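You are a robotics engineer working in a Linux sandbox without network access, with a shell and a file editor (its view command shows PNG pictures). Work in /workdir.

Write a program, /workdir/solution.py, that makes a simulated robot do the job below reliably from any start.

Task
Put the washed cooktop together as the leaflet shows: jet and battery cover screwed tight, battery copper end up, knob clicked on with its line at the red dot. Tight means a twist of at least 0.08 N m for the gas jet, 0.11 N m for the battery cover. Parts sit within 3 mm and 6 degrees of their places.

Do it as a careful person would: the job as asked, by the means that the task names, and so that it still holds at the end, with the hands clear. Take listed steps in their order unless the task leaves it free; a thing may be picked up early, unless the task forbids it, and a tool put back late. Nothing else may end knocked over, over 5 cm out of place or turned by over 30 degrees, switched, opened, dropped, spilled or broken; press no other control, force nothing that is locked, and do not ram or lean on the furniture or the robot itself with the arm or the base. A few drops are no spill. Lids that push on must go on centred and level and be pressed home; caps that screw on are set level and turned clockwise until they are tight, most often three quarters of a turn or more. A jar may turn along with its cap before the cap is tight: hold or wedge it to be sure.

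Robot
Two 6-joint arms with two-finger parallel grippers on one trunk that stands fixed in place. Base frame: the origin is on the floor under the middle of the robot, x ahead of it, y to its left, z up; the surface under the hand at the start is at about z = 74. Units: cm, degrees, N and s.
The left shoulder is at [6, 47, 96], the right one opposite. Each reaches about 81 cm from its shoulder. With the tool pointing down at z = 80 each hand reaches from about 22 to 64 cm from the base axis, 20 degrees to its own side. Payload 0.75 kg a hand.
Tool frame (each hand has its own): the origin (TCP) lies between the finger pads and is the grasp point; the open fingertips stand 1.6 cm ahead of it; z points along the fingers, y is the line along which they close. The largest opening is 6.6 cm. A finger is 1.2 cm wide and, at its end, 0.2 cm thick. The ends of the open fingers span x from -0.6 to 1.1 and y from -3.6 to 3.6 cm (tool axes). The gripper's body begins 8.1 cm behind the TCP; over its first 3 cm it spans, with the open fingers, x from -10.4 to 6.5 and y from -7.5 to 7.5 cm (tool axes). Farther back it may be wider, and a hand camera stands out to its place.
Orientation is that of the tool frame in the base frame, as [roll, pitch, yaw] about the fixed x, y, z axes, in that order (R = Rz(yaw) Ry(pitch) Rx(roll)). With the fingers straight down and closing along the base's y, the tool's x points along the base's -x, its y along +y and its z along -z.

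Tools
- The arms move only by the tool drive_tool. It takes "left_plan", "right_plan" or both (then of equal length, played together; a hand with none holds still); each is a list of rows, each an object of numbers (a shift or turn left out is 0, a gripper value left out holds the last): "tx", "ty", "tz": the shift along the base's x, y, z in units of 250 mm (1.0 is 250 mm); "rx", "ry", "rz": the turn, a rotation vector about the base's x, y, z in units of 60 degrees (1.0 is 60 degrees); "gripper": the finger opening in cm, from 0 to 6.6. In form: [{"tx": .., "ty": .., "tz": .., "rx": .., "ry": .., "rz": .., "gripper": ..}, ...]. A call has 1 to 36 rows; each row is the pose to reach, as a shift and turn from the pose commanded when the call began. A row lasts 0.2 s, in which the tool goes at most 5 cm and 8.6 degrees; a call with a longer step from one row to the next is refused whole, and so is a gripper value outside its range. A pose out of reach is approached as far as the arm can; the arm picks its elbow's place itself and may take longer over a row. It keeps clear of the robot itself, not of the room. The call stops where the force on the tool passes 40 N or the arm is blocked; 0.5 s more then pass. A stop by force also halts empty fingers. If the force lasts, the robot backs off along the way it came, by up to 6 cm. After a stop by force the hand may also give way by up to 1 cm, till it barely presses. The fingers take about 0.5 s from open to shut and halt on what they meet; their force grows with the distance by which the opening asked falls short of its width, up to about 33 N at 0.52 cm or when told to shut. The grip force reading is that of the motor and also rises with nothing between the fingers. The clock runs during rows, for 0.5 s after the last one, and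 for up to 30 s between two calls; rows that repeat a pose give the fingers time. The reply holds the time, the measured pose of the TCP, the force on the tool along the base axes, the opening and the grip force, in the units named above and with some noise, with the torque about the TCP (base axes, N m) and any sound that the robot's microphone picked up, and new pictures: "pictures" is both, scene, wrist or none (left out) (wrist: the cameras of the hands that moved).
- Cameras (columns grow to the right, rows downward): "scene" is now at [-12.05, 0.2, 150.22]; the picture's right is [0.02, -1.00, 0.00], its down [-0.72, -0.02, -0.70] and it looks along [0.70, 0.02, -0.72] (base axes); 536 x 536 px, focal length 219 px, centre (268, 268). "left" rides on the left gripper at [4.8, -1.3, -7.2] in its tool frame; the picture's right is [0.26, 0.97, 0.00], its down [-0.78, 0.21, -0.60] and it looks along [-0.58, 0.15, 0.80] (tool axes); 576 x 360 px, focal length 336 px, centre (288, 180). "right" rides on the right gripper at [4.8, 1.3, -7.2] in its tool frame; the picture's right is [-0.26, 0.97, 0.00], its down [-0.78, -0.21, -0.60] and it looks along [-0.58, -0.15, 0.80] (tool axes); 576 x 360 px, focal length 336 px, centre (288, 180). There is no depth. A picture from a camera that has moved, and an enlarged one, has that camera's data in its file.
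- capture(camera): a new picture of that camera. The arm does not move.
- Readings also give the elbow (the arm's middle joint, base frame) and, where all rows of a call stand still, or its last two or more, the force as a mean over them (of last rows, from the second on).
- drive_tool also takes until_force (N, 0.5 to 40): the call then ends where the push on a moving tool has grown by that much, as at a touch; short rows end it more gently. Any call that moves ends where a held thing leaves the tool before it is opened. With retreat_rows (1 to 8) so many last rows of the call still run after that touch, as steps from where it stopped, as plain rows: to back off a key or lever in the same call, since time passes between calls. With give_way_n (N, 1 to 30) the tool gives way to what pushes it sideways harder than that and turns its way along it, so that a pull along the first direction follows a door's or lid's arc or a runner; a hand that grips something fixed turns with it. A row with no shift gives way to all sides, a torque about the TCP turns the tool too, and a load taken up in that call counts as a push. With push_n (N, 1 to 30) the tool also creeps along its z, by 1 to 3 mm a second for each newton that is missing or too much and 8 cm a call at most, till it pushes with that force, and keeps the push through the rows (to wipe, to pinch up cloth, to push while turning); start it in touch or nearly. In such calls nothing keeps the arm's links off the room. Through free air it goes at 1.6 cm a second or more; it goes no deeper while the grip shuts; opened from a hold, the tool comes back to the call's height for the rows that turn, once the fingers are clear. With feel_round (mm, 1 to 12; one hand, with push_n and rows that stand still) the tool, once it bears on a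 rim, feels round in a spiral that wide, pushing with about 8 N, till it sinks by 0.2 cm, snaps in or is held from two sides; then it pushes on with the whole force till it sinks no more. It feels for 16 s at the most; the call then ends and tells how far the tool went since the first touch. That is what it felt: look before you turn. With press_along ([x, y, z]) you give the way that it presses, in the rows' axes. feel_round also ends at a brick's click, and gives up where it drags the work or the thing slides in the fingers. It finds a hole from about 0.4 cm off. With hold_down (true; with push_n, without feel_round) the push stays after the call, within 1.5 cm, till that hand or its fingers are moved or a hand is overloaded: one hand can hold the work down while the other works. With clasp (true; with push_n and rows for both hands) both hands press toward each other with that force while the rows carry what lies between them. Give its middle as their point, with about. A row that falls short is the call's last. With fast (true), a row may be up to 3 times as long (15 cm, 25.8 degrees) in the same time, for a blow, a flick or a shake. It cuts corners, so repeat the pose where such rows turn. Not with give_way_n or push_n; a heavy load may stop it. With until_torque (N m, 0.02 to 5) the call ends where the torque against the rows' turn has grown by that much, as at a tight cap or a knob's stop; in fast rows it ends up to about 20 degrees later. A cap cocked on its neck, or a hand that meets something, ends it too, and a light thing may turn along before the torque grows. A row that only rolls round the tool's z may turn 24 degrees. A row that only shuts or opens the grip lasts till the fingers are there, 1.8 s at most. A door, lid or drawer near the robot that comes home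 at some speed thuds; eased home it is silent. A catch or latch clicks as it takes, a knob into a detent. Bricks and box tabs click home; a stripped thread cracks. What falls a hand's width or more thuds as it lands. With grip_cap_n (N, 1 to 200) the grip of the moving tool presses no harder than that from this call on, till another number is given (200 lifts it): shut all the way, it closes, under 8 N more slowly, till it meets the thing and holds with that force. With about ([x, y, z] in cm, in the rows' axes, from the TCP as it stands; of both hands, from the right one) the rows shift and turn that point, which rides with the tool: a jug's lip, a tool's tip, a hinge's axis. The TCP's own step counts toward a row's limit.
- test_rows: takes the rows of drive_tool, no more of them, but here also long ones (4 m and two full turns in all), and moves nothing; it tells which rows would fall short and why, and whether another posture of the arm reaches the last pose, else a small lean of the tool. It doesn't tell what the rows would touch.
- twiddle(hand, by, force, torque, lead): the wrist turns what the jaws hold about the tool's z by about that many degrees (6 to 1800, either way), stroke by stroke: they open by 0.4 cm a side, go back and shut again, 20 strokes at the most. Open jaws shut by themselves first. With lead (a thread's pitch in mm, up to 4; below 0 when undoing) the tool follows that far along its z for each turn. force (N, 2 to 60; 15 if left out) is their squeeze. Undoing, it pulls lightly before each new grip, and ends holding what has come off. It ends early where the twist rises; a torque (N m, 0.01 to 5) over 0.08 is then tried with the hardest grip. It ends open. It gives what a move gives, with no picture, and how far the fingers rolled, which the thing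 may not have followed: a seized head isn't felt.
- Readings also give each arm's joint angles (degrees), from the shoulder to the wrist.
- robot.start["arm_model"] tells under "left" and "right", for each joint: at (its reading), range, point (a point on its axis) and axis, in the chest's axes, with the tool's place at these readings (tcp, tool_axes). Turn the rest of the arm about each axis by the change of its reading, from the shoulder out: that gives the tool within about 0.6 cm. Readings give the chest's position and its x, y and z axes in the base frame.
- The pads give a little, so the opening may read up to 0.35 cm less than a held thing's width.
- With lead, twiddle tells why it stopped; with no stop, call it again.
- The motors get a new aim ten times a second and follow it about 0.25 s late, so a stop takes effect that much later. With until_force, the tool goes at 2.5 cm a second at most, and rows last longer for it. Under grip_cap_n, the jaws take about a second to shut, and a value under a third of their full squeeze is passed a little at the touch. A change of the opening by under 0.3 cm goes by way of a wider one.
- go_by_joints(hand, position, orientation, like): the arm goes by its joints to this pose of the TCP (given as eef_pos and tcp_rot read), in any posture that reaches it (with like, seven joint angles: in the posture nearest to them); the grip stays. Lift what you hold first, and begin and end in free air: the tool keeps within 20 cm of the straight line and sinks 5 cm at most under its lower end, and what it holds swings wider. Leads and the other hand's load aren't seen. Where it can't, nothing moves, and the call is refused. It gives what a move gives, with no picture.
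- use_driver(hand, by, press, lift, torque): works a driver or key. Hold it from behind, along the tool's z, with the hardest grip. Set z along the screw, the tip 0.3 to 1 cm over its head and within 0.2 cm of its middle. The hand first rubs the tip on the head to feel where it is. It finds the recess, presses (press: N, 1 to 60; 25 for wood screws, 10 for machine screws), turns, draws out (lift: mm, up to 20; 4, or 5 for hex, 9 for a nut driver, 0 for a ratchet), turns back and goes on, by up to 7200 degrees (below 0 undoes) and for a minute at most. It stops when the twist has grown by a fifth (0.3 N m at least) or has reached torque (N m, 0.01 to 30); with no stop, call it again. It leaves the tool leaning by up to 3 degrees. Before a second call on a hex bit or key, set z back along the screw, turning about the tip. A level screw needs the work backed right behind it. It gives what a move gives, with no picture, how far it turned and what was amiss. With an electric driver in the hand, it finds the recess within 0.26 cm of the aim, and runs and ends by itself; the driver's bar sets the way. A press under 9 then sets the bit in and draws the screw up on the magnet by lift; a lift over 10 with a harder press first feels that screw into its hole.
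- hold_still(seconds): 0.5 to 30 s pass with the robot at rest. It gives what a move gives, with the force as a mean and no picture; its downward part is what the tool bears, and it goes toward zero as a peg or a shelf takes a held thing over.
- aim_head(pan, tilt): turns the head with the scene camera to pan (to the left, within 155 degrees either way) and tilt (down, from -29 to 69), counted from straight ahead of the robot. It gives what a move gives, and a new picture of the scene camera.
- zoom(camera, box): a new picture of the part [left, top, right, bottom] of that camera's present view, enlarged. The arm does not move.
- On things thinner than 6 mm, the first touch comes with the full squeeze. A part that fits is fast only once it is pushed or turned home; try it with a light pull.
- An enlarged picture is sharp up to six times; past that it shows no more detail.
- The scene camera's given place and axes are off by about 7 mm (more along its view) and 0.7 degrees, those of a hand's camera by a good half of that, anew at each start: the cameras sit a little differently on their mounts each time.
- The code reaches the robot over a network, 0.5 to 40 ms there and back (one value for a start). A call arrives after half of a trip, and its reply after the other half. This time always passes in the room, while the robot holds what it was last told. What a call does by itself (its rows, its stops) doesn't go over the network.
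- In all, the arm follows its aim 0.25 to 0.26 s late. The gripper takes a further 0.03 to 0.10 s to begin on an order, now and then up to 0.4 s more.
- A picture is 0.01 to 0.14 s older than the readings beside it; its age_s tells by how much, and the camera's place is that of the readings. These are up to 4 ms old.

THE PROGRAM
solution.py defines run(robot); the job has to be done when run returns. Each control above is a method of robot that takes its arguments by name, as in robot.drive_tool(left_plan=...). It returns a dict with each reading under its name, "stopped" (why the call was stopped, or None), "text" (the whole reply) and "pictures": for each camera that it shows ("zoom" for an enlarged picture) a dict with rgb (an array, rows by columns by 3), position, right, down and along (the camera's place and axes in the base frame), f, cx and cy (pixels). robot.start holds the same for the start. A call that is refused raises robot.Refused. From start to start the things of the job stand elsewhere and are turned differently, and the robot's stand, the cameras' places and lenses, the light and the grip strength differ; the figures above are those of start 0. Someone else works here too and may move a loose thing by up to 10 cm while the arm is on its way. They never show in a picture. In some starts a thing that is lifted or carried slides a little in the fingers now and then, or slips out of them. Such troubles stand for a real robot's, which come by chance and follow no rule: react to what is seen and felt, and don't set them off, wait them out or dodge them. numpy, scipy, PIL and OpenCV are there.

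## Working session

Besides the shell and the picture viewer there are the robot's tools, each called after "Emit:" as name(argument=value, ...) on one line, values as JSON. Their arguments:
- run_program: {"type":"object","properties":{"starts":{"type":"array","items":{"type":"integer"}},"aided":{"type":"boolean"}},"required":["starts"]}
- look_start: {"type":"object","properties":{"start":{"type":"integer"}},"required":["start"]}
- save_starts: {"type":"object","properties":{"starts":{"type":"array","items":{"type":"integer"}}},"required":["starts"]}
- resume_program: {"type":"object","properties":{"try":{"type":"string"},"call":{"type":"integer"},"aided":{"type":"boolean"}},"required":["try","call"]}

Start 0 reads:
time: 0.0
left_eef_pos: [28.75, -1.46, 101.26]
left_tcp_rot: [179.1, -0.5, 179.7]
left_force: [0.3, -1.3, 1.1]
left_ft_torque: [0.03, 0.02, 0.0]
left_grip_width: 6.59
left_finger_force: 0.1
left_joint angles: [64.8, 43.0, 0.0, 32.8, 0.1, 105.2, 64.5]
left_elbow: [16.5, 24.5, 113.91]
right_eef_pos: [32.11, -39.22, 102.86]
right_tcp_rot: [-179.9, -0.7, -179.9]
right_force: [0.2, -0.8, 0.4]
right_ft_torque: [0.02, -0.07, 0.01]
right_grip_width: 6.59
right_finger_force: 0.1
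right_joint angles: [16.5, -15.5, 0.0, 112.5, 0.1, 83.7, 16.4]
right_elbow: [3.8, -47.7, 126.5]
chest position: [-0.01, -0.0, 96.01]
chest axes: [[1.0, 0.0, 0.0], [0.0, 1.0, 0.0], [0.0, 0.0, 1.0]]
head pan, tilt: [1.3, 45.7]
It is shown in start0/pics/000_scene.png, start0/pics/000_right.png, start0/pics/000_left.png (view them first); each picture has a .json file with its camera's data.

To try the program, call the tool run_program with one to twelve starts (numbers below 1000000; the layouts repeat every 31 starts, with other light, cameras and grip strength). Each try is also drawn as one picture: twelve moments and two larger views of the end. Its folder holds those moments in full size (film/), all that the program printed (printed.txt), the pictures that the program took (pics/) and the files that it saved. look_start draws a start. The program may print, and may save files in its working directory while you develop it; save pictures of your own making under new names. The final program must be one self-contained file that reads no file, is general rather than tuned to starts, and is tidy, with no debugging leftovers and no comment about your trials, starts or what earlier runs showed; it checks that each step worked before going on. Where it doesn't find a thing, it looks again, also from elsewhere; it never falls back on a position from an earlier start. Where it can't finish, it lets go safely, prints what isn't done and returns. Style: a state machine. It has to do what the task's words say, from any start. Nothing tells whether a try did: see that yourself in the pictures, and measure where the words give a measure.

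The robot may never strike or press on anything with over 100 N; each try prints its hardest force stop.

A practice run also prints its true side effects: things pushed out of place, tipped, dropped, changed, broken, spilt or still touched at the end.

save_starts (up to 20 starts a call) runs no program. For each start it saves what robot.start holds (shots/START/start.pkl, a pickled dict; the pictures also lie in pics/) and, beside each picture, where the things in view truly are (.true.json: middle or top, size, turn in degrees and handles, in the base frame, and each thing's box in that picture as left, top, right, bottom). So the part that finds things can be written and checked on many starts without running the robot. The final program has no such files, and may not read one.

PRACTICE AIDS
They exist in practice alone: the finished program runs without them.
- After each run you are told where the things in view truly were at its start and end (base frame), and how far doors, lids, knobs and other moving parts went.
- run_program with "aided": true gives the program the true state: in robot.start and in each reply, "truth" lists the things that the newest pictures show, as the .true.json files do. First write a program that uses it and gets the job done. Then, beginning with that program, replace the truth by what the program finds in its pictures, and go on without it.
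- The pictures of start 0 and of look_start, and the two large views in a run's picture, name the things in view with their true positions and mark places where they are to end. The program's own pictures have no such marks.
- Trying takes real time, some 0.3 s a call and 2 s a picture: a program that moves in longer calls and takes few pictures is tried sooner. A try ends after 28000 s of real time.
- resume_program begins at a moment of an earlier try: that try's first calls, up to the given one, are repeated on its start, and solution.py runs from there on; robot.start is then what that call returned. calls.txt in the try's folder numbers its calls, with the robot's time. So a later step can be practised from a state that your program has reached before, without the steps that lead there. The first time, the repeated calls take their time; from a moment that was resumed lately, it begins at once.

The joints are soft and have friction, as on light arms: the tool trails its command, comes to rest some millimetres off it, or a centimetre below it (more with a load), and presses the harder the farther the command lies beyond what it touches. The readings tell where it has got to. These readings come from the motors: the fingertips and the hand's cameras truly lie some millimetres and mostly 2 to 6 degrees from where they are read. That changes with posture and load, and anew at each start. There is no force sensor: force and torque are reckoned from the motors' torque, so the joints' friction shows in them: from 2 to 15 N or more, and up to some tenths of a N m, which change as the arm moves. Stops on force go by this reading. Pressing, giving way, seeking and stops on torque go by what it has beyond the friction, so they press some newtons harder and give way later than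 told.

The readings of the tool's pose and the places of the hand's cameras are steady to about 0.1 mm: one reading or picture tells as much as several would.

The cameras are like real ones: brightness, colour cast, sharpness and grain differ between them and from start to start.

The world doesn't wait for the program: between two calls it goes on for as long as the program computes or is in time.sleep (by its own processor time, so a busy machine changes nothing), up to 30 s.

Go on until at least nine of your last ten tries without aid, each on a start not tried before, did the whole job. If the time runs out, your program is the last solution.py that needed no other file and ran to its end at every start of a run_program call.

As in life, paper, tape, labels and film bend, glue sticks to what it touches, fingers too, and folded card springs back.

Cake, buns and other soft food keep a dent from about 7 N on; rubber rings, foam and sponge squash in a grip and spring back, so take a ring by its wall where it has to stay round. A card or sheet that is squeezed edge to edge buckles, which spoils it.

```bash
cd /workdir; ls -laR . | head -50; cat start0/pics/*.json; nproc; free -g; python3 -V; pip list 2>/dev/null
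```

```text
.:
total 16
drwxr-xr-x  4 agent agent 4096 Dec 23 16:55 .
drwxr-xr-x 22 root  root  4096 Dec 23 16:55 ..
drwxr-xr-x  2 agent agent 4096 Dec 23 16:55 pics
drwxr-xr-x  3 agent agent 4096 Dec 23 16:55 start0

./pics:
total 8
drwxr-xr-x 2 agent agent 4096 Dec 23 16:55 .
drwxr-xr-x 4 agent agent 4096 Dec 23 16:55 ..

./start0:
total 12
drwxr-xr-x 3 agent agent 4096 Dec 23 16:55 .
drwxr-xr-x 4 agent agent 4096 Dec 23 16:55 ..
drwxr-xr-x 2 agent agent 4096 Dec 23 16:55 pics

./start0/pics:
total 912
drwxr-xr-x 2 agent agent   4096 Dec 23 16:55 .
drwxr-xr-x 3 agent agent   4096 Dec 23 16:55 ..
-rw-r--r-- 1 agent agent    194 Jan  1  1970 000_left.json
-rw-r--r-- 1 agent agent 247075 Jan  1  1970 000_left.png
-rw-r--r-- 1 agent agent    199 Jan  1  1970 000_right.json
-rw-r--r-- 1 agent agent 237421 Jan  1  1970 000_right.png
-rw-r--r-- 1 agent agent    195 Jan  1  1970 000_scene.json
-rw-r--r-- 1 agent agent 423153 Jan  1  1970 000_scene.png
{"position": [23.98, -2.9, 108.6], "right": [-0.2509, 0.9678, 0.0162], "down": [0.7823, 0.1929, 0.5922], "along": [0.5701, 0.1612, -0.8056], "f": 336.2, "cx": 288.0, "cy": 180.0, "age_s": 0.102}{"position": [27.42, -37.89, 110.17], "right": [0.2553, 0.9669, -0.0061], "down": [0.7834, -0.2031, 0.5874], "along": [0.5668, -0.1547, -0.8092], "f": 336.2, "cx": 288.0, "cy": 180.0, "age_s": 0.096}{"position": [-12.05, 0.2, 150.22], "right": [0.0232, -0.9997, 0.0], "down": [-0.7153, -0.0166, -0.6987], "along": [0.6985, 0.0162, -0.7154], "f": 219.1, "cx": 268.0, "cy": 268.0, "age_s": 0.088}2
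               total        used        free      shared  buff/cache   available
Mem:               3           0           3           0           0           3
Swap:              0           0           0
Python 3.13.15
```

View /workdir/start0/pics/000_scene.png

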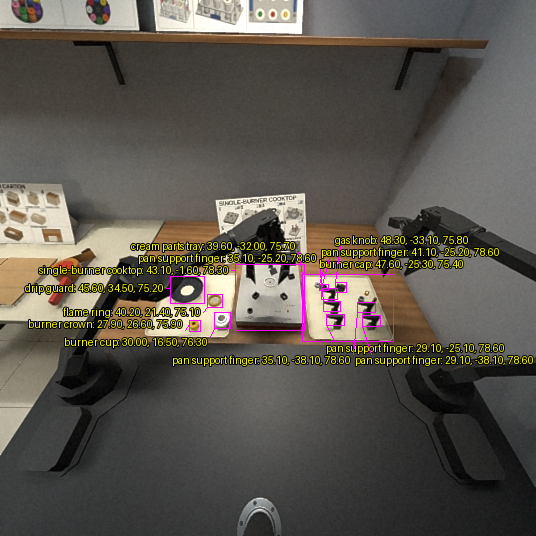

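View /workdir/start0/pics/000_right.png

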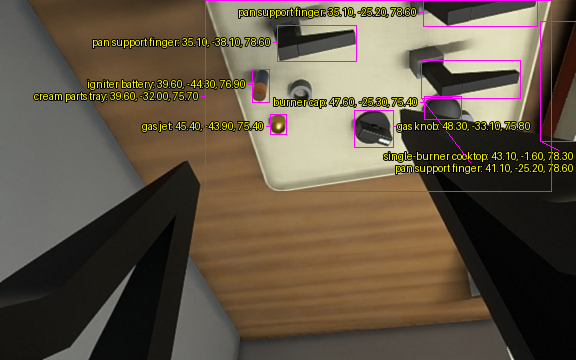

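View /workdir/start0/pics/000_left.png

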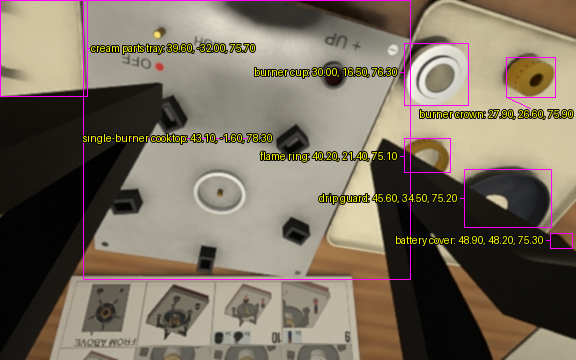

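Emit:
save_starts(starts=[0,1,2,3,4,5,6,7,8,9,10,11,12,13,14,15,16,17,18,19])

```text
shots/0: start.pkl, pics/000_scene.true.json, pics/000_right.true.json, pics/000_left.true.json
shots/1: start.pkl, pics/000_scene.true.json, pics/000_right.true.json, pics/000_left.true.json
shots/2: start.pkl, pics/000_scene.true.json, pics/000_right.true.json, pics/000_left.true.json
shots/3: start.pkl, pics/000_scene.true.json, pics/000_right.true.json, pics/000_left.true.json
shots/4: start.pkl, pics/000_scene.true.json, pics/000_right.true.json, pics/000_left.true.json
shots/5: start.pkl, pics/000_scene.true.json, pics/000_right.true.json, pics/000_left.true.json
shots/6: start.pkl, pics/000_scene.true.json, pics/000_right.true.json, pics/000_left.true.json
shots/7: start.pkl, pics/000_scene.true.json, pics/000_right.true.json, pics/000_left.true.json
shots/8: start.pkl, pics/000_scene.true.json, pics/000_right.true.json, pics/000_left.true.json
shots/9: start.pkl, pics/000_scene.true.json, pics/000_right.true.json, pics/000_left.true.json
shots/10: start.pkl, pics/000_scene.true.json, pics/000_right.true.json, pics/000_left.true.json
shots/11: start.pkl, pics/000_scene.true.json, pics/000_right.true.json, pics/000_left.true.json
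shots/12: start.pkl, pics/000_scene.true.json, pics/000_right.true.json, pics/000_left.true.json
shots/13: start.pkl, pics/000_scene.true.json, pics/000_right.true.json, pics/000_left.true.json
shots/14: start.pkl, pics/000_scene.true.json, pics/000_right.true.json, pics/000_left.true.json
shots/15: start.pkl, pics/000_scene.true.json, pics/000_right.true.json, pics/000_left.true.json
shots/16: start.pkl, pics/000_scene.true.json, pics/000_right.true.json, pics/000_left.true.json
shots/17: start.pkl, pics/000_scene.true.json, pics/000_right.true.json, pics/000_left.true.json
shots/18: start.pkl, pics/000_scene.true.json, pics/000_right.true.json, pics/000_left.true.json
shots/19: start.pkl, pics/000_scene.true.json, pics/000_right.true.json, pics/000_left.true.json
```

Emit:
look_start(start=1)

```text
time: 0.0
left_eef_pos: [28.77, 0.95, 104.0]
left_tcp_rot: [179.1, -0.5, 179.7]
left_force: [1.0, -1.0, 0.3]
left_ft_torque: [0.07, -0.03, -0.01]
left_grip_width: 6.59
left_finger_force: 0.1
left_joint angles: [63.7, 36.5, 0.0, 39.1, 0.1, 105.3, 63.3]
left_elbow: [16.0, 26.7, 116.61]
right_eef_pos: [32.54, -26.22, 107.03]
right_tcp_rot: [-179.5, -0.6, -179.9]
right_force: [0.0, 0.5, 0.1]
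right_ft_torque: [-0.04, 0.01, -0.01]
right_grip_width: 6.59
right_finger_force: 0.0
right_joint angles: [38.1, -3.7, 0.0, 92.5, 0.0, 92.1, 37.9]
right_elbow: [9.09, -44.49, 126.3]
chest position: [0.01, -0.01, 96.0]
chest axes: [[1.0, 0.0, 0.0], [0.0, 1.0, 0.0], [0.0, 0.0, 1.0]]
head pan, tilt: [-4.4, 45.3]
pictures: runs/002_start1/pics/000_scene.png, runs/002_start1/pics/000_right.png, runs/002_start1/pics/000_left.png
```

```bash
cd /workdir; for f in shots/0/pics/*.true.json; do echo $f; python3 -c "
import json,sys
d=json.load(open('$f'))
print(type(d))
for x in (d if isinstance(d,list) else d.items()): print(x)
"; done; python3 -c "
import pickle
d=pickle.load(open('shots/0/start.pkl','rb'))
for k,v in d.items():
    if k=='pictures':
        for c,p in v.items(): print(c,{a:(b if a!='rgb' else b.shape) for a,b in p.items()})
    else: print(k,':',v)
"; python3 -c "import numpy,scipy,cv2,PIL;print(numpy.__version__,scipy.__version__,cv2.__version__,PIL.__version__)"; python3 -c "import matplotlib"; python3 -c "import torch"; python3 -c "import sklearn"; which gcc g++ cc
```

```text
shots/0/pics/000_left.true.json
<class 'dict'>
('time_s', 0.0)
('things', [{'name': 'single-burner cooktop', 'centre': [43.1, -1.6, 78.3], 'size': [25.0, 31.9, 8.6], 'yaw': -91.0, 'tilt': 0, 'foot_top_z': [74.0, 82.6], 'box': [83, 0, 410, 279]}, {'name': 'drip guard', 'centre': [45.6, 34.5, 75.2], 'size': [14.4, 14.4, 1.7], 'yaw': -90.0, 'tilt': 0, 'foot_top_z': [74.4, 76.1], 'box': [464, 169, 551, 227]}, {'name': 'burner cup', 'centre': [30.0, 16.5, 76.3], 'size': [5.8, 5.8, 3.8], 'yaw': 104.0, 'tilt': 0, 'foot_top_z': [74.4, 78.2], 'box': [404, 43, 468, 105]}, {'name': 'flame ring', 'centre': [40.2, 21.4, 75.1], 'size': [5.8, 5.8, 1.4], 'yaw': 156.0, 'tilt': 0, 'foot_top_z': [74.4,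 75.8], 'box': [404, 138, 450, 172]}, {'name': 'burner crown', 'centre': [27.9, 26.6, 75.9], 'size': [3.4, 3.4, 3.0], 'yaw': -22.0, 'tilt': 0, 'foot_top_z': [74.4, 77.4], 'box': [506, 57, 555, 97]}, {'name': 'burner cap', 'centre': [47.6, -25.3, 75.4], 'size': [3.8, 3.8, 1.8], 'yaw': -48.0, 'tilt': 25, 'foot_top_z': [73.6, 77.2]}, {'name': 'pan support finger', 'centre': [29.1, -25.1, 78.6], 'size': [6.2, 1.0, 8.4], 'yaw': -90.0, 'tilt': 1, 'foot_top_z': [74.3, 82.8]}, {'name': 'pan support finger', 'centre': [35.1, -25.2, 78.6], 'size': [6.2, 1.0, 8.4], 'yaw': -90.0, 'tilt': 1, 'foot_top_z': [74.3, 82.8]}, {'name': 'pan support finger', 'centre': [41.1, -25.2, 78.6], 'size': [6.2, 1.0, 8.4], 'yaw': -90.0, 'tilt': 1, 'foot_top_z': [74.3, 82.8]}, {'name': 'pan support finger', 'centre': [29.1, -38.1, 78.6], 'size': [6.2, 1.0, 8.4], 'yaw': -90.0, 'tilt': 1, 'foot_top_z': [74.3, 82.8]}, {'name': 'pan support finger', 'centre': [35.1, -38.1, 78.6], 'size': [6.2, 1.0, 8.4], 'yaw': -90.0, 'tilt': 1, 'foot_top_z': [74.3, 82.8]}, {'name': 'igniter battery', 'centre': [39.6, -44.3, 76.9], 'size': [1.4, 1.4, 5.0], 'yaw': -166.0, 'tilt': 0, 'foot_top_z': [74.4, 79.4]}, {'name': 'gas jet', 'centre': [45.4, -43.9, 75.4], 'size': [1.8, 1.8, 2.0], 'yaw': 144.0, 'tilt': 0, 'foot_top_z': [74.4, 76.4]}, {'name': 'battery cover', 'centre': [48.9, 48.2, 75.3], 'size': [3.0, 3.0, 2.6], 'yaw': -178.0, 'tilt': 0, 'foot_top_z': [74.0, 76.6], 'box': [550, 233, 572, 248]}, {'name': 'gas knob', 'centre': [48.3, -33.1, 75.8], 'size': [4.2, 4.2, 2.8], 'yaw': -31.0, 'tilt': 0, 'foot_top_z': [74.4, 77.2]}, {'name': 'cream parts tray', 'centre': [39.6, -32.0, 75.7], 'size': [31.0, 32.0, 3.4], 'yaw': -90.0, 'tilt': 0, 'foot_top_z': [74.0, 77.4], 'box': [0, 0, 87, 96]}])
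shots/0/pics/000_right.true.json
<class 'dict'>
('time_s', 0.0)
('things', [{'name': 'single-burner cooktop', 'centre': [43.1, -1.6, 78.3], 'size': [25.0, 31.9, 8.6], 'yaw': -91.0, 'tilt': 0, 'foot_top_z': [74.0, 82.6], 'box': [540, 21, 576, 141]}, {'name': 'drip guard', 'centre': [45.6, 34.5, 75.2], 'size': [14.4, 14.4, 1.7], 'yaw': -90.0, 'tilt': 0, 'foot_top_z': [74.4, 76.1]}, {'name': 'burner cup', 'centre': [30.0, 16.5, 76.3], 'size': [5.8, 5.8, 3.8], 'yaw': 104.0, 'tilt': 0, 'foot_top_z': [74.4, 78.2]}, {'name': 'flame ring', 'centre': [40.2, 21.4, 75.1], 'size': [5.8, 5.8, 1.4], 'yaw': 156.0, 'tilt': 0, 'foot_top_z': [74.4, 75.8]}, {'name': 'burner crown', 'centre': [27.9, 26.6, 75.9], 'size': [3.4, 3.4, 3.0], 'yaw': -22.0, 'tilt': 0, 'foot_top_z': [74.4, 77.4]}, {'name': 'burner cap', 'centre': [47.6, -25.3, 75.4], 'size': [3.8, 3.8, 1.8], 'yaw': -48.0, 'tilt': 25, 'foot_top_z': [73.6, 77.2], 'box': [424, 96, 461, 119]}, {'name': 'pan support finger', 'centre': [29.1, -25.1, 78.6], 'size': [6.2, 1.0, 8.4], 'yaw': -90.0, 'tilt': 1, 'foot_top_z': [74.3, 82.8]}, {'name': 'pan support finger', 'centre': [35.1, -25.2, 78.6], 'size': [6.2, 1.0, 8.4], 'yaw': -90.0, 'tilt': 1, 'foot_top_z': [74.3, 82.8], 'box': [423, 0, 537, 26]}, {'name': 'pan support finger', 'centre': [41.1, -25.2, 78.6], 'size': [6.2, 1.0, 8.4], 'yaw': -90.0, 'tilt': 1, 'foot_top_z': [74.3, 82.8], 'box': [421, 60, 520, 98]}, {'name': 'pan support finger', 'centre': [29.1, -38.1, 78.6], 'size': [6.2, 1.0, 8.4], 'yaw': -90.0, 'tilt': 1, 'foot_top_z': [74.3, 82.8]}, {'name': 'pan support finger', 'centre': [35.1, -38.1, 78.6], 'size': [6.2, 1.0, 8.4], 'yaw': -90.0, 'tilt': 1, 'foot_top_z': [74.3, 82.8], 'box': [277, 25, 356, 61]}, {'name': 'igniter battery', 'centre': [39.6, -44.3, 76.9], 'size': [1.4,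 1.4, 5.0], 'yaw': -166.0, 'tilt': 0, 'foot_top_z': [74.4, 79.4], 'box': [252, 69, 269, 102]}, {'name': 'gas jet', 'centre': [45.4, -43.9, 75.4], 'size': [1.8, 1.8, 2.0], 'yaw': 144.0, 'tilt': 0, 'foot_top_z': [74.4, 76.4], 'box': [270, 114, 286, 134]}, {'name': 'battery cover', 'centre': [48.9, 48.2, 75.3], 'size': [3.0, 3.0, 2.6], 'yaw': -178.0, 'tilt': 0, 'foot_top_z': [74.0, 76.6]}, {'name': 'gas knob', 'centre': [48.3, -33.1, 75.8], 'size': [4.2, 4.2, 2.8], 'yaw': -31.0, 'tilt': 0, 'foot_top_z': [74.4, 77.2], 'box': [354, 110, 393, 147]}, {'name': 'cream parts tray', 'centre': [39.6, -32.0, 75.7], 'size': [31.0, 32.0, 3.4], 'yaw': -90.0, 'tilt': 0, 'foot_top_z': [74.0, 77.4], 'box': [205, 0, 551, 191]}])
shots/0/pics/000_scene.true.json
<class 'dict'>
('time_s', 0.0)
('things', [{'name': 'single-burner cooktop', 'centre': [43.1, -1.6, 78.3], 'size': [25.0, 31.9, 8.6], 'yaw': -91.0, 'tilt': 0, 'foot_top_z': [74.0, 82.6], 'box': [235, 264, 304, 330]}, {'name': 'drip guard', 'centre': [45.6, 34.5, 75.2], 'size': [14.4, 14.4, 1.7], 'yaw': -90.0, 'tilt': 0, 'foot_top_z': [74.4, 76.1], 'box': [170, 276, 204, 303]}, {'name': 'burner cup', 'centre': [30.0, 16.5, 76.3], 'size': [5.8, 5.8, 3.8], 'yaw': 104.0, 'tilt': 0, 'foot_top_z': [74.4, 78.2], 'box': [214, 312, 230, 328]}, {'name': 'flame ring', 'centre': [40.2, 21.4, 75.1], 'size': [5.8, 5.8, 1.4], 'yaw': 156.0, 'tilt': 0, 'foot_top_z': [74.4, 75.8], 'box': [207, 294, 222, 307]}, {'name': 'burner crown', 'centre': [27.9, 26.6, 75.9], 'size': [3.4, 3.4, 3.0], 'yaw': -22.0, 'tilt': 0, 'foot_top_z': [74.4, 77.4], 'box': [189, 320, 200, 331]}, {'name': 'burner cap', 'centre': [47.6, -25.3, 75.4], 'size': [3.8, 3.8, 1.8], 'yaw': -48.0, 'tilt': 25, 'foot_top_z': [73.6, 77.2], 'box': [319, 284, 328, 290]}, {'name': 'pan support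 finger', 'centre': [29.1, -25.1, 78.6], 'size': [6.2, 1.0, 8.4], 'yaw': -90.0, 'tilt': 1, 'foot_top_z': [74.3, 82.8], 'box': [326, 314, 344, 325]}, {'name': 'pan support finger', 'centre': [35.1, -25.2, 78.6], 'size': [6.2, 1.0, 8.4], 'yaw': -90.0, 'tilt': 1, 'foot_top_z': [74.3, 82.8], 'box': [323, 301, 340, 311]}, {'name': 'pan support finger', 'centre': [41.1, -25.2, 78.6], 'size': [6.2, 1.0, 8.4], 'yaw': -90.0, 'tilt': 1, 'foot_top_z': [74.3, 82.8], 'box': [321, 288, 337, 299]}, {'name': 'pan support finger', 'centre': [29.1, -38.1, 78.6], 'size': [6.2, 1.0, 8.4], 'yaw': -90.0, 'tilt': 1, 'foot_top_z': [74.3, 82.8], 'box': [362, 315, 380, 326]}, {'name': 'pan support finger', 'centre': [35.1, -38.1, 78.6], 'size': [6.2, 1.0, 8.4], 'yaw': -90.0, 'tilt': 1, 'foot_top_z': [74.3, 82.8], 'box': [357, 302, 375, 312]}, {'name': 'igniter battery', 'centre': [39.6, -44.3, 76.9], 'size': [1.4, 1.4, 5.0], 'yaw': -166.0, 'tilt': 0, 'foot_top_z': [74.4, 79.4]}, {'name': 'gas jet', 'centre': [45.4, -43.9, 75.4], 'size': [1.8, 1.8, 2.0], 'yaw': 144.0, 'tilt': 0, 'foot_top_z': [74.4, 76.4]}, {'name': 'battery cover', 'centre': [48.9, 48.2, 75.3], 'size': [3.0, 3.0, 2.6], 'yaw': -178.0, 'tilt': 0, 'foot_top_z': [74.0, 76.6]}, {'name': 'gas knob', 'centre': [48.3, -33.1, 75.8], 'size': [4.2, 4.2, 2.8], 'yaw': -31.0, 'tilt': 0, 'foot_top_z': [74.4, 77.2], 'box': [335, 282, 346, 292]}, {'name': 'cream parts tray', 'centre': [39.6, -32.0, 75.7], 'size': [31.0, 32.0, 3.4], 'yaw': -90.0, 'tilt': 0, 'foot_top_z': [74.0, 77.4], 'box': [302, 274, 393, 341]}])
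stopped : None
text : time: 0.0
left_eef_pos: [28.75, -1.46, 101.26]
left_tcp_rot: [179.1, -0.5, 179.7]
left_force: [0.3, -1.3, 1.1]
left_ft_torque: [0.03, 0.02, 0.0]
left_grip_width: 6.59
left_finger_force: 0.1
left_joint angles: [64.8, 43.0, 0.0, 32.8, 0.1, 105.2, 64.5]
left_elbow: [16.5, 24.5, 113.91]
right_eef_pos: [32.11, -39.22, 102.86]
right_tcp_rot: [-179.9, -0.7, -179.9]
right_force: [0.2, -0.8, 0.4]
right_ft_torque: [0.02, -0.07, 0.01]
right_grip_width: 6.59
right_finger_force: 0.1
right_joint angles: [16.5, -15.5, 0.0, 112.5, 0.1, 83.7, 16.4]
right_elbow: [3.8, -47.7, 126.5]
chest position: [-0.01, -0.0, 96.01]
chest axes: [[1.0, 0.0, 0.0], [0.0, 1.0, 0.0], [0.0, 0.0, 1.0]]
head pan, tilt: [1.3, 45.7]
time : 0.0
left_eef_pos : [28.75, -1.46, 101.26]
left_tcp_rot : [179.1, -0.5, 179.7]
left_force : [0.3, -1.3, 1.1]
left_ft_torque : [0.03, 0.02, 0.0]
left_grip_width : 6.59
left_finger_force : 0.1
left_joint angles : [64.8, 43.0, 0.0, 32.8, 0.1, 105.2, 64.5]
left_elbow : [16.5, 24.5, 113.91]
right_eef_pos : [32.11, -39.22, 102.86]
right_tcp_rot : [-179.9, -0.7, -179.9]
right_force : [0.2, -0.8, 0.4]
right_ft_torque : [0.02, -0.07, 0.01]
right_grip_width : 6.59
right_finger_force : 0.1
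right_joint angles : [16.5, -15.5, 0.0, 112.5, 0.1, 83.7, 16.4]
right_elbow : [3.8, -47.7, 126.5]
chest position : [-0.01, -0.0, 96.01]
chest axes : [[1.0, 0.0, 0.0], [0.0, 1.0, 0.0], [0.0, 0.0, 1.0]]
head pan, tilt : [1.3, 45.7]
scene {'position': array([-12.05,   0.2 , 150.22]), 'right': array([ 0.0232, -0.9997,  0.    ]), 'down': array([-0.7153, -0.0166, -0.6987]), 'along': array([ 0.6985,  0.0162, -0.7154]), 'f': 219.1, 'cx': 268.0, 'cy': 268.0, 'age_s': 0.088, 'rgb': (536, 536, 3)}
right {'position': array([ 27.42, -37.89, 110.17]), 'right': array([ 0.2553,  0.9669, -0.0061]), 'down': array([ 0.7834, -0.2031,  0.5874]), 'along': array([ 0.5668, -0.1547, -0.8092]), 'f': 336.2, 'cx': 288.0, 'cy': 180.0, 'age_s': 0.096, 'rgb': (360, 576, 3)}
left {'position': array([ 23.98,  -2.9 , 108.6 ]), 'right': array([-0.2509,  0.9678,  0.0162]), 'down': array([0.7823, 0.1929, 0.5922]), 'along': array([ 0.5701,  0.1612, -0.8056]), 'f': 336.2, 'cx': 288.0, 'cy': 180.0, 'age_s': 0.102, 'rgb': (360, 576, 3)}
arm_model : {'left': {'at': [64.84, 42.98, 0.0, 32.84, 0.11, 105.21, 64.53], 'range': [[-175.0, 175.0], [-104.0, 70.0], [0.0, 0.0], [2.0, 178.0], [-175.0, 175.0], [-105.0, 126.0], [-175.0, 175.0]], 'point': [[6.0, 47.0, -4.81], [6.0, 47.0, 0.0], [6.0, 47.0, 0.0], [16.55, 24.54, 17.89], [24.79, 6.99, 22.79], [28.92, -1.78, 25.24], [28.82, -1.62, 14.77]], 'axis': [[0.0, 0.0, -1.0], [0.9051, 0.4252, 0.0], [0.0, 0.0, 0.0], [0.9051, 0.4252, 0.0], [-0.4122, 0.8775, -0.245], [0.9053, 0.4248, -0.0019], [0.0093, -0.0154, 0.9998]], 'slides': [False, False, False, False, False, False, False], 'tcp': [28.74, -1.47, 5.27], 'tool_axes': [[-1.0, 0.005, 0.0086], [0.0051, 0.9999, 0.0154], [-0.0085, 0.0154, -0.9998]]}, 'right': {'at': [16.52, -15.52, 0.0, 112.52, 0.09, 83.72, 16.4], 'range': [[-175.0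, 175.0], [-104.0, 70.0], [0.0, 0.0], [2.0, 178.0], [-175.0, 175.0], [-105.0, 126.0], [-175.0, 175.0]], 'point': [[6.0, -47.0, -4.8], [6.0, -47.0, 0.0], [6.0, -47.0, 0.0], [3.8, -47.65, 30.5], [22.84, -42.01, 28.06], [32.35, -39.19, 26.84], [32.22, -39.21, 16.37]], 'axis': [[0.0, 0.0, 1.0], [-0.2843, 0.9587, 0.0], [0.0, 0.0, 0.0], [-0.2843, 0.9587, 0.0], [0.9516, 0.2822, -0.1218], [-0.2841, 0.9588, 0.0015], [-0.0125, -0.0021, -0.9999]], 'slides': [False, False, False, False, False, False, False], 'tcp': [32.11, -39.23, 6.87], 'tool_axes': [[-0.9999, -0.0011, 0.0117], [-0.0011, 1.0, -0.0021], [-0.0117, -0.0021, -0.9999]]}}
2.3.5 1.16.1 4.12.0 12.3.0Traceback (most recent call last):
  File "<string>", line 1, in <module>
    import matplotlib
ModuleNotFoundError: No module named 'matplotlib'
Traceback (most recent call last):
  File "<string>", line 1, in <module>
    import torch
ModuleNotFoundError: No module named 'torch'
Traceback (most recent call last):
  File "<string>", line 1, in <module>
    import sklearn
ModuleNotFoundError: No module named 'sklearn'
which: no gcc in (/usr/local/sbin:/usr/local/bin:/usr/sbin:/usr/bin:/sbin:/bin)
which: no g++ in (/usr/local/sbin:/usr/local/bin:/usr/sbin:/usr/bin:/sbin:/bin)
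which: no cc in (/usr/local/sbin:/usr/local/bin:/usr/sbin:/usr/bin:/sbin:/bin)
```

View /workdir/runs/002_start1/pics/000_scene.png

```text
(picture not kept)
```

Emit:
save_starts(starts=[20,21,22,23,24,25,26,27,28,29,30,31,32,33])

```text
shots/20: start.pkl, pics/000_scene.true.json, pics/000_right.true.json, pics/000_left.true.json
shots/21: start.pkl, pics/000_scene.true.json, pics/000_right.true.json, pics/000_left.true.json
shots/22: start.pkl, pics/000_scene.true.json, pics/000_right.true.json, pics/000_left.true.json
shots/23: start.pkl, pics/000_scene.true.json, pics/000_right.true.json, pics/000_left.true.json
shots/24: start.pkl, pics/000_scene.true.json, pics/000_right.true.json, pics/000_left.true.json
shots/25: start.pkl, pics/000_scene.true.json, pics/000_right.true.json, pics/000_left.true.json
shots/26: start.pkl, pics/000_scene.true.json, pics/000_right.true.json, pics/000_left.true.json
shots/27: start.pkl, pics/000_scene.true.json, pics/000_right.true.json, pics/000_left.true.json
shots/28: start.pkl, pics/000_scene.true.json, pics/000_right.true.json, pics/000_left.true.json
shots/29: start.pkl, pics/000_scene.true.json, pics/000_right.true.json, pics/000_left.true.json
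shots/30: start.pkl, pics/000_scene.true.json, pics/000_right.true.json, pics/000_left.true.json
shots/31: start.pkl, pics/000_scene.true.json, pics/000_right.true.json, pics/000_left.true.json
shots/32: start.pkl, pics/000_scene.true.json, pics/000_right.true.json, pics/000_left.true.json
shots/33: start.pkl, pics/000_scene.true.json, pics/000_right.true.json, pics/000_left.true.json
```

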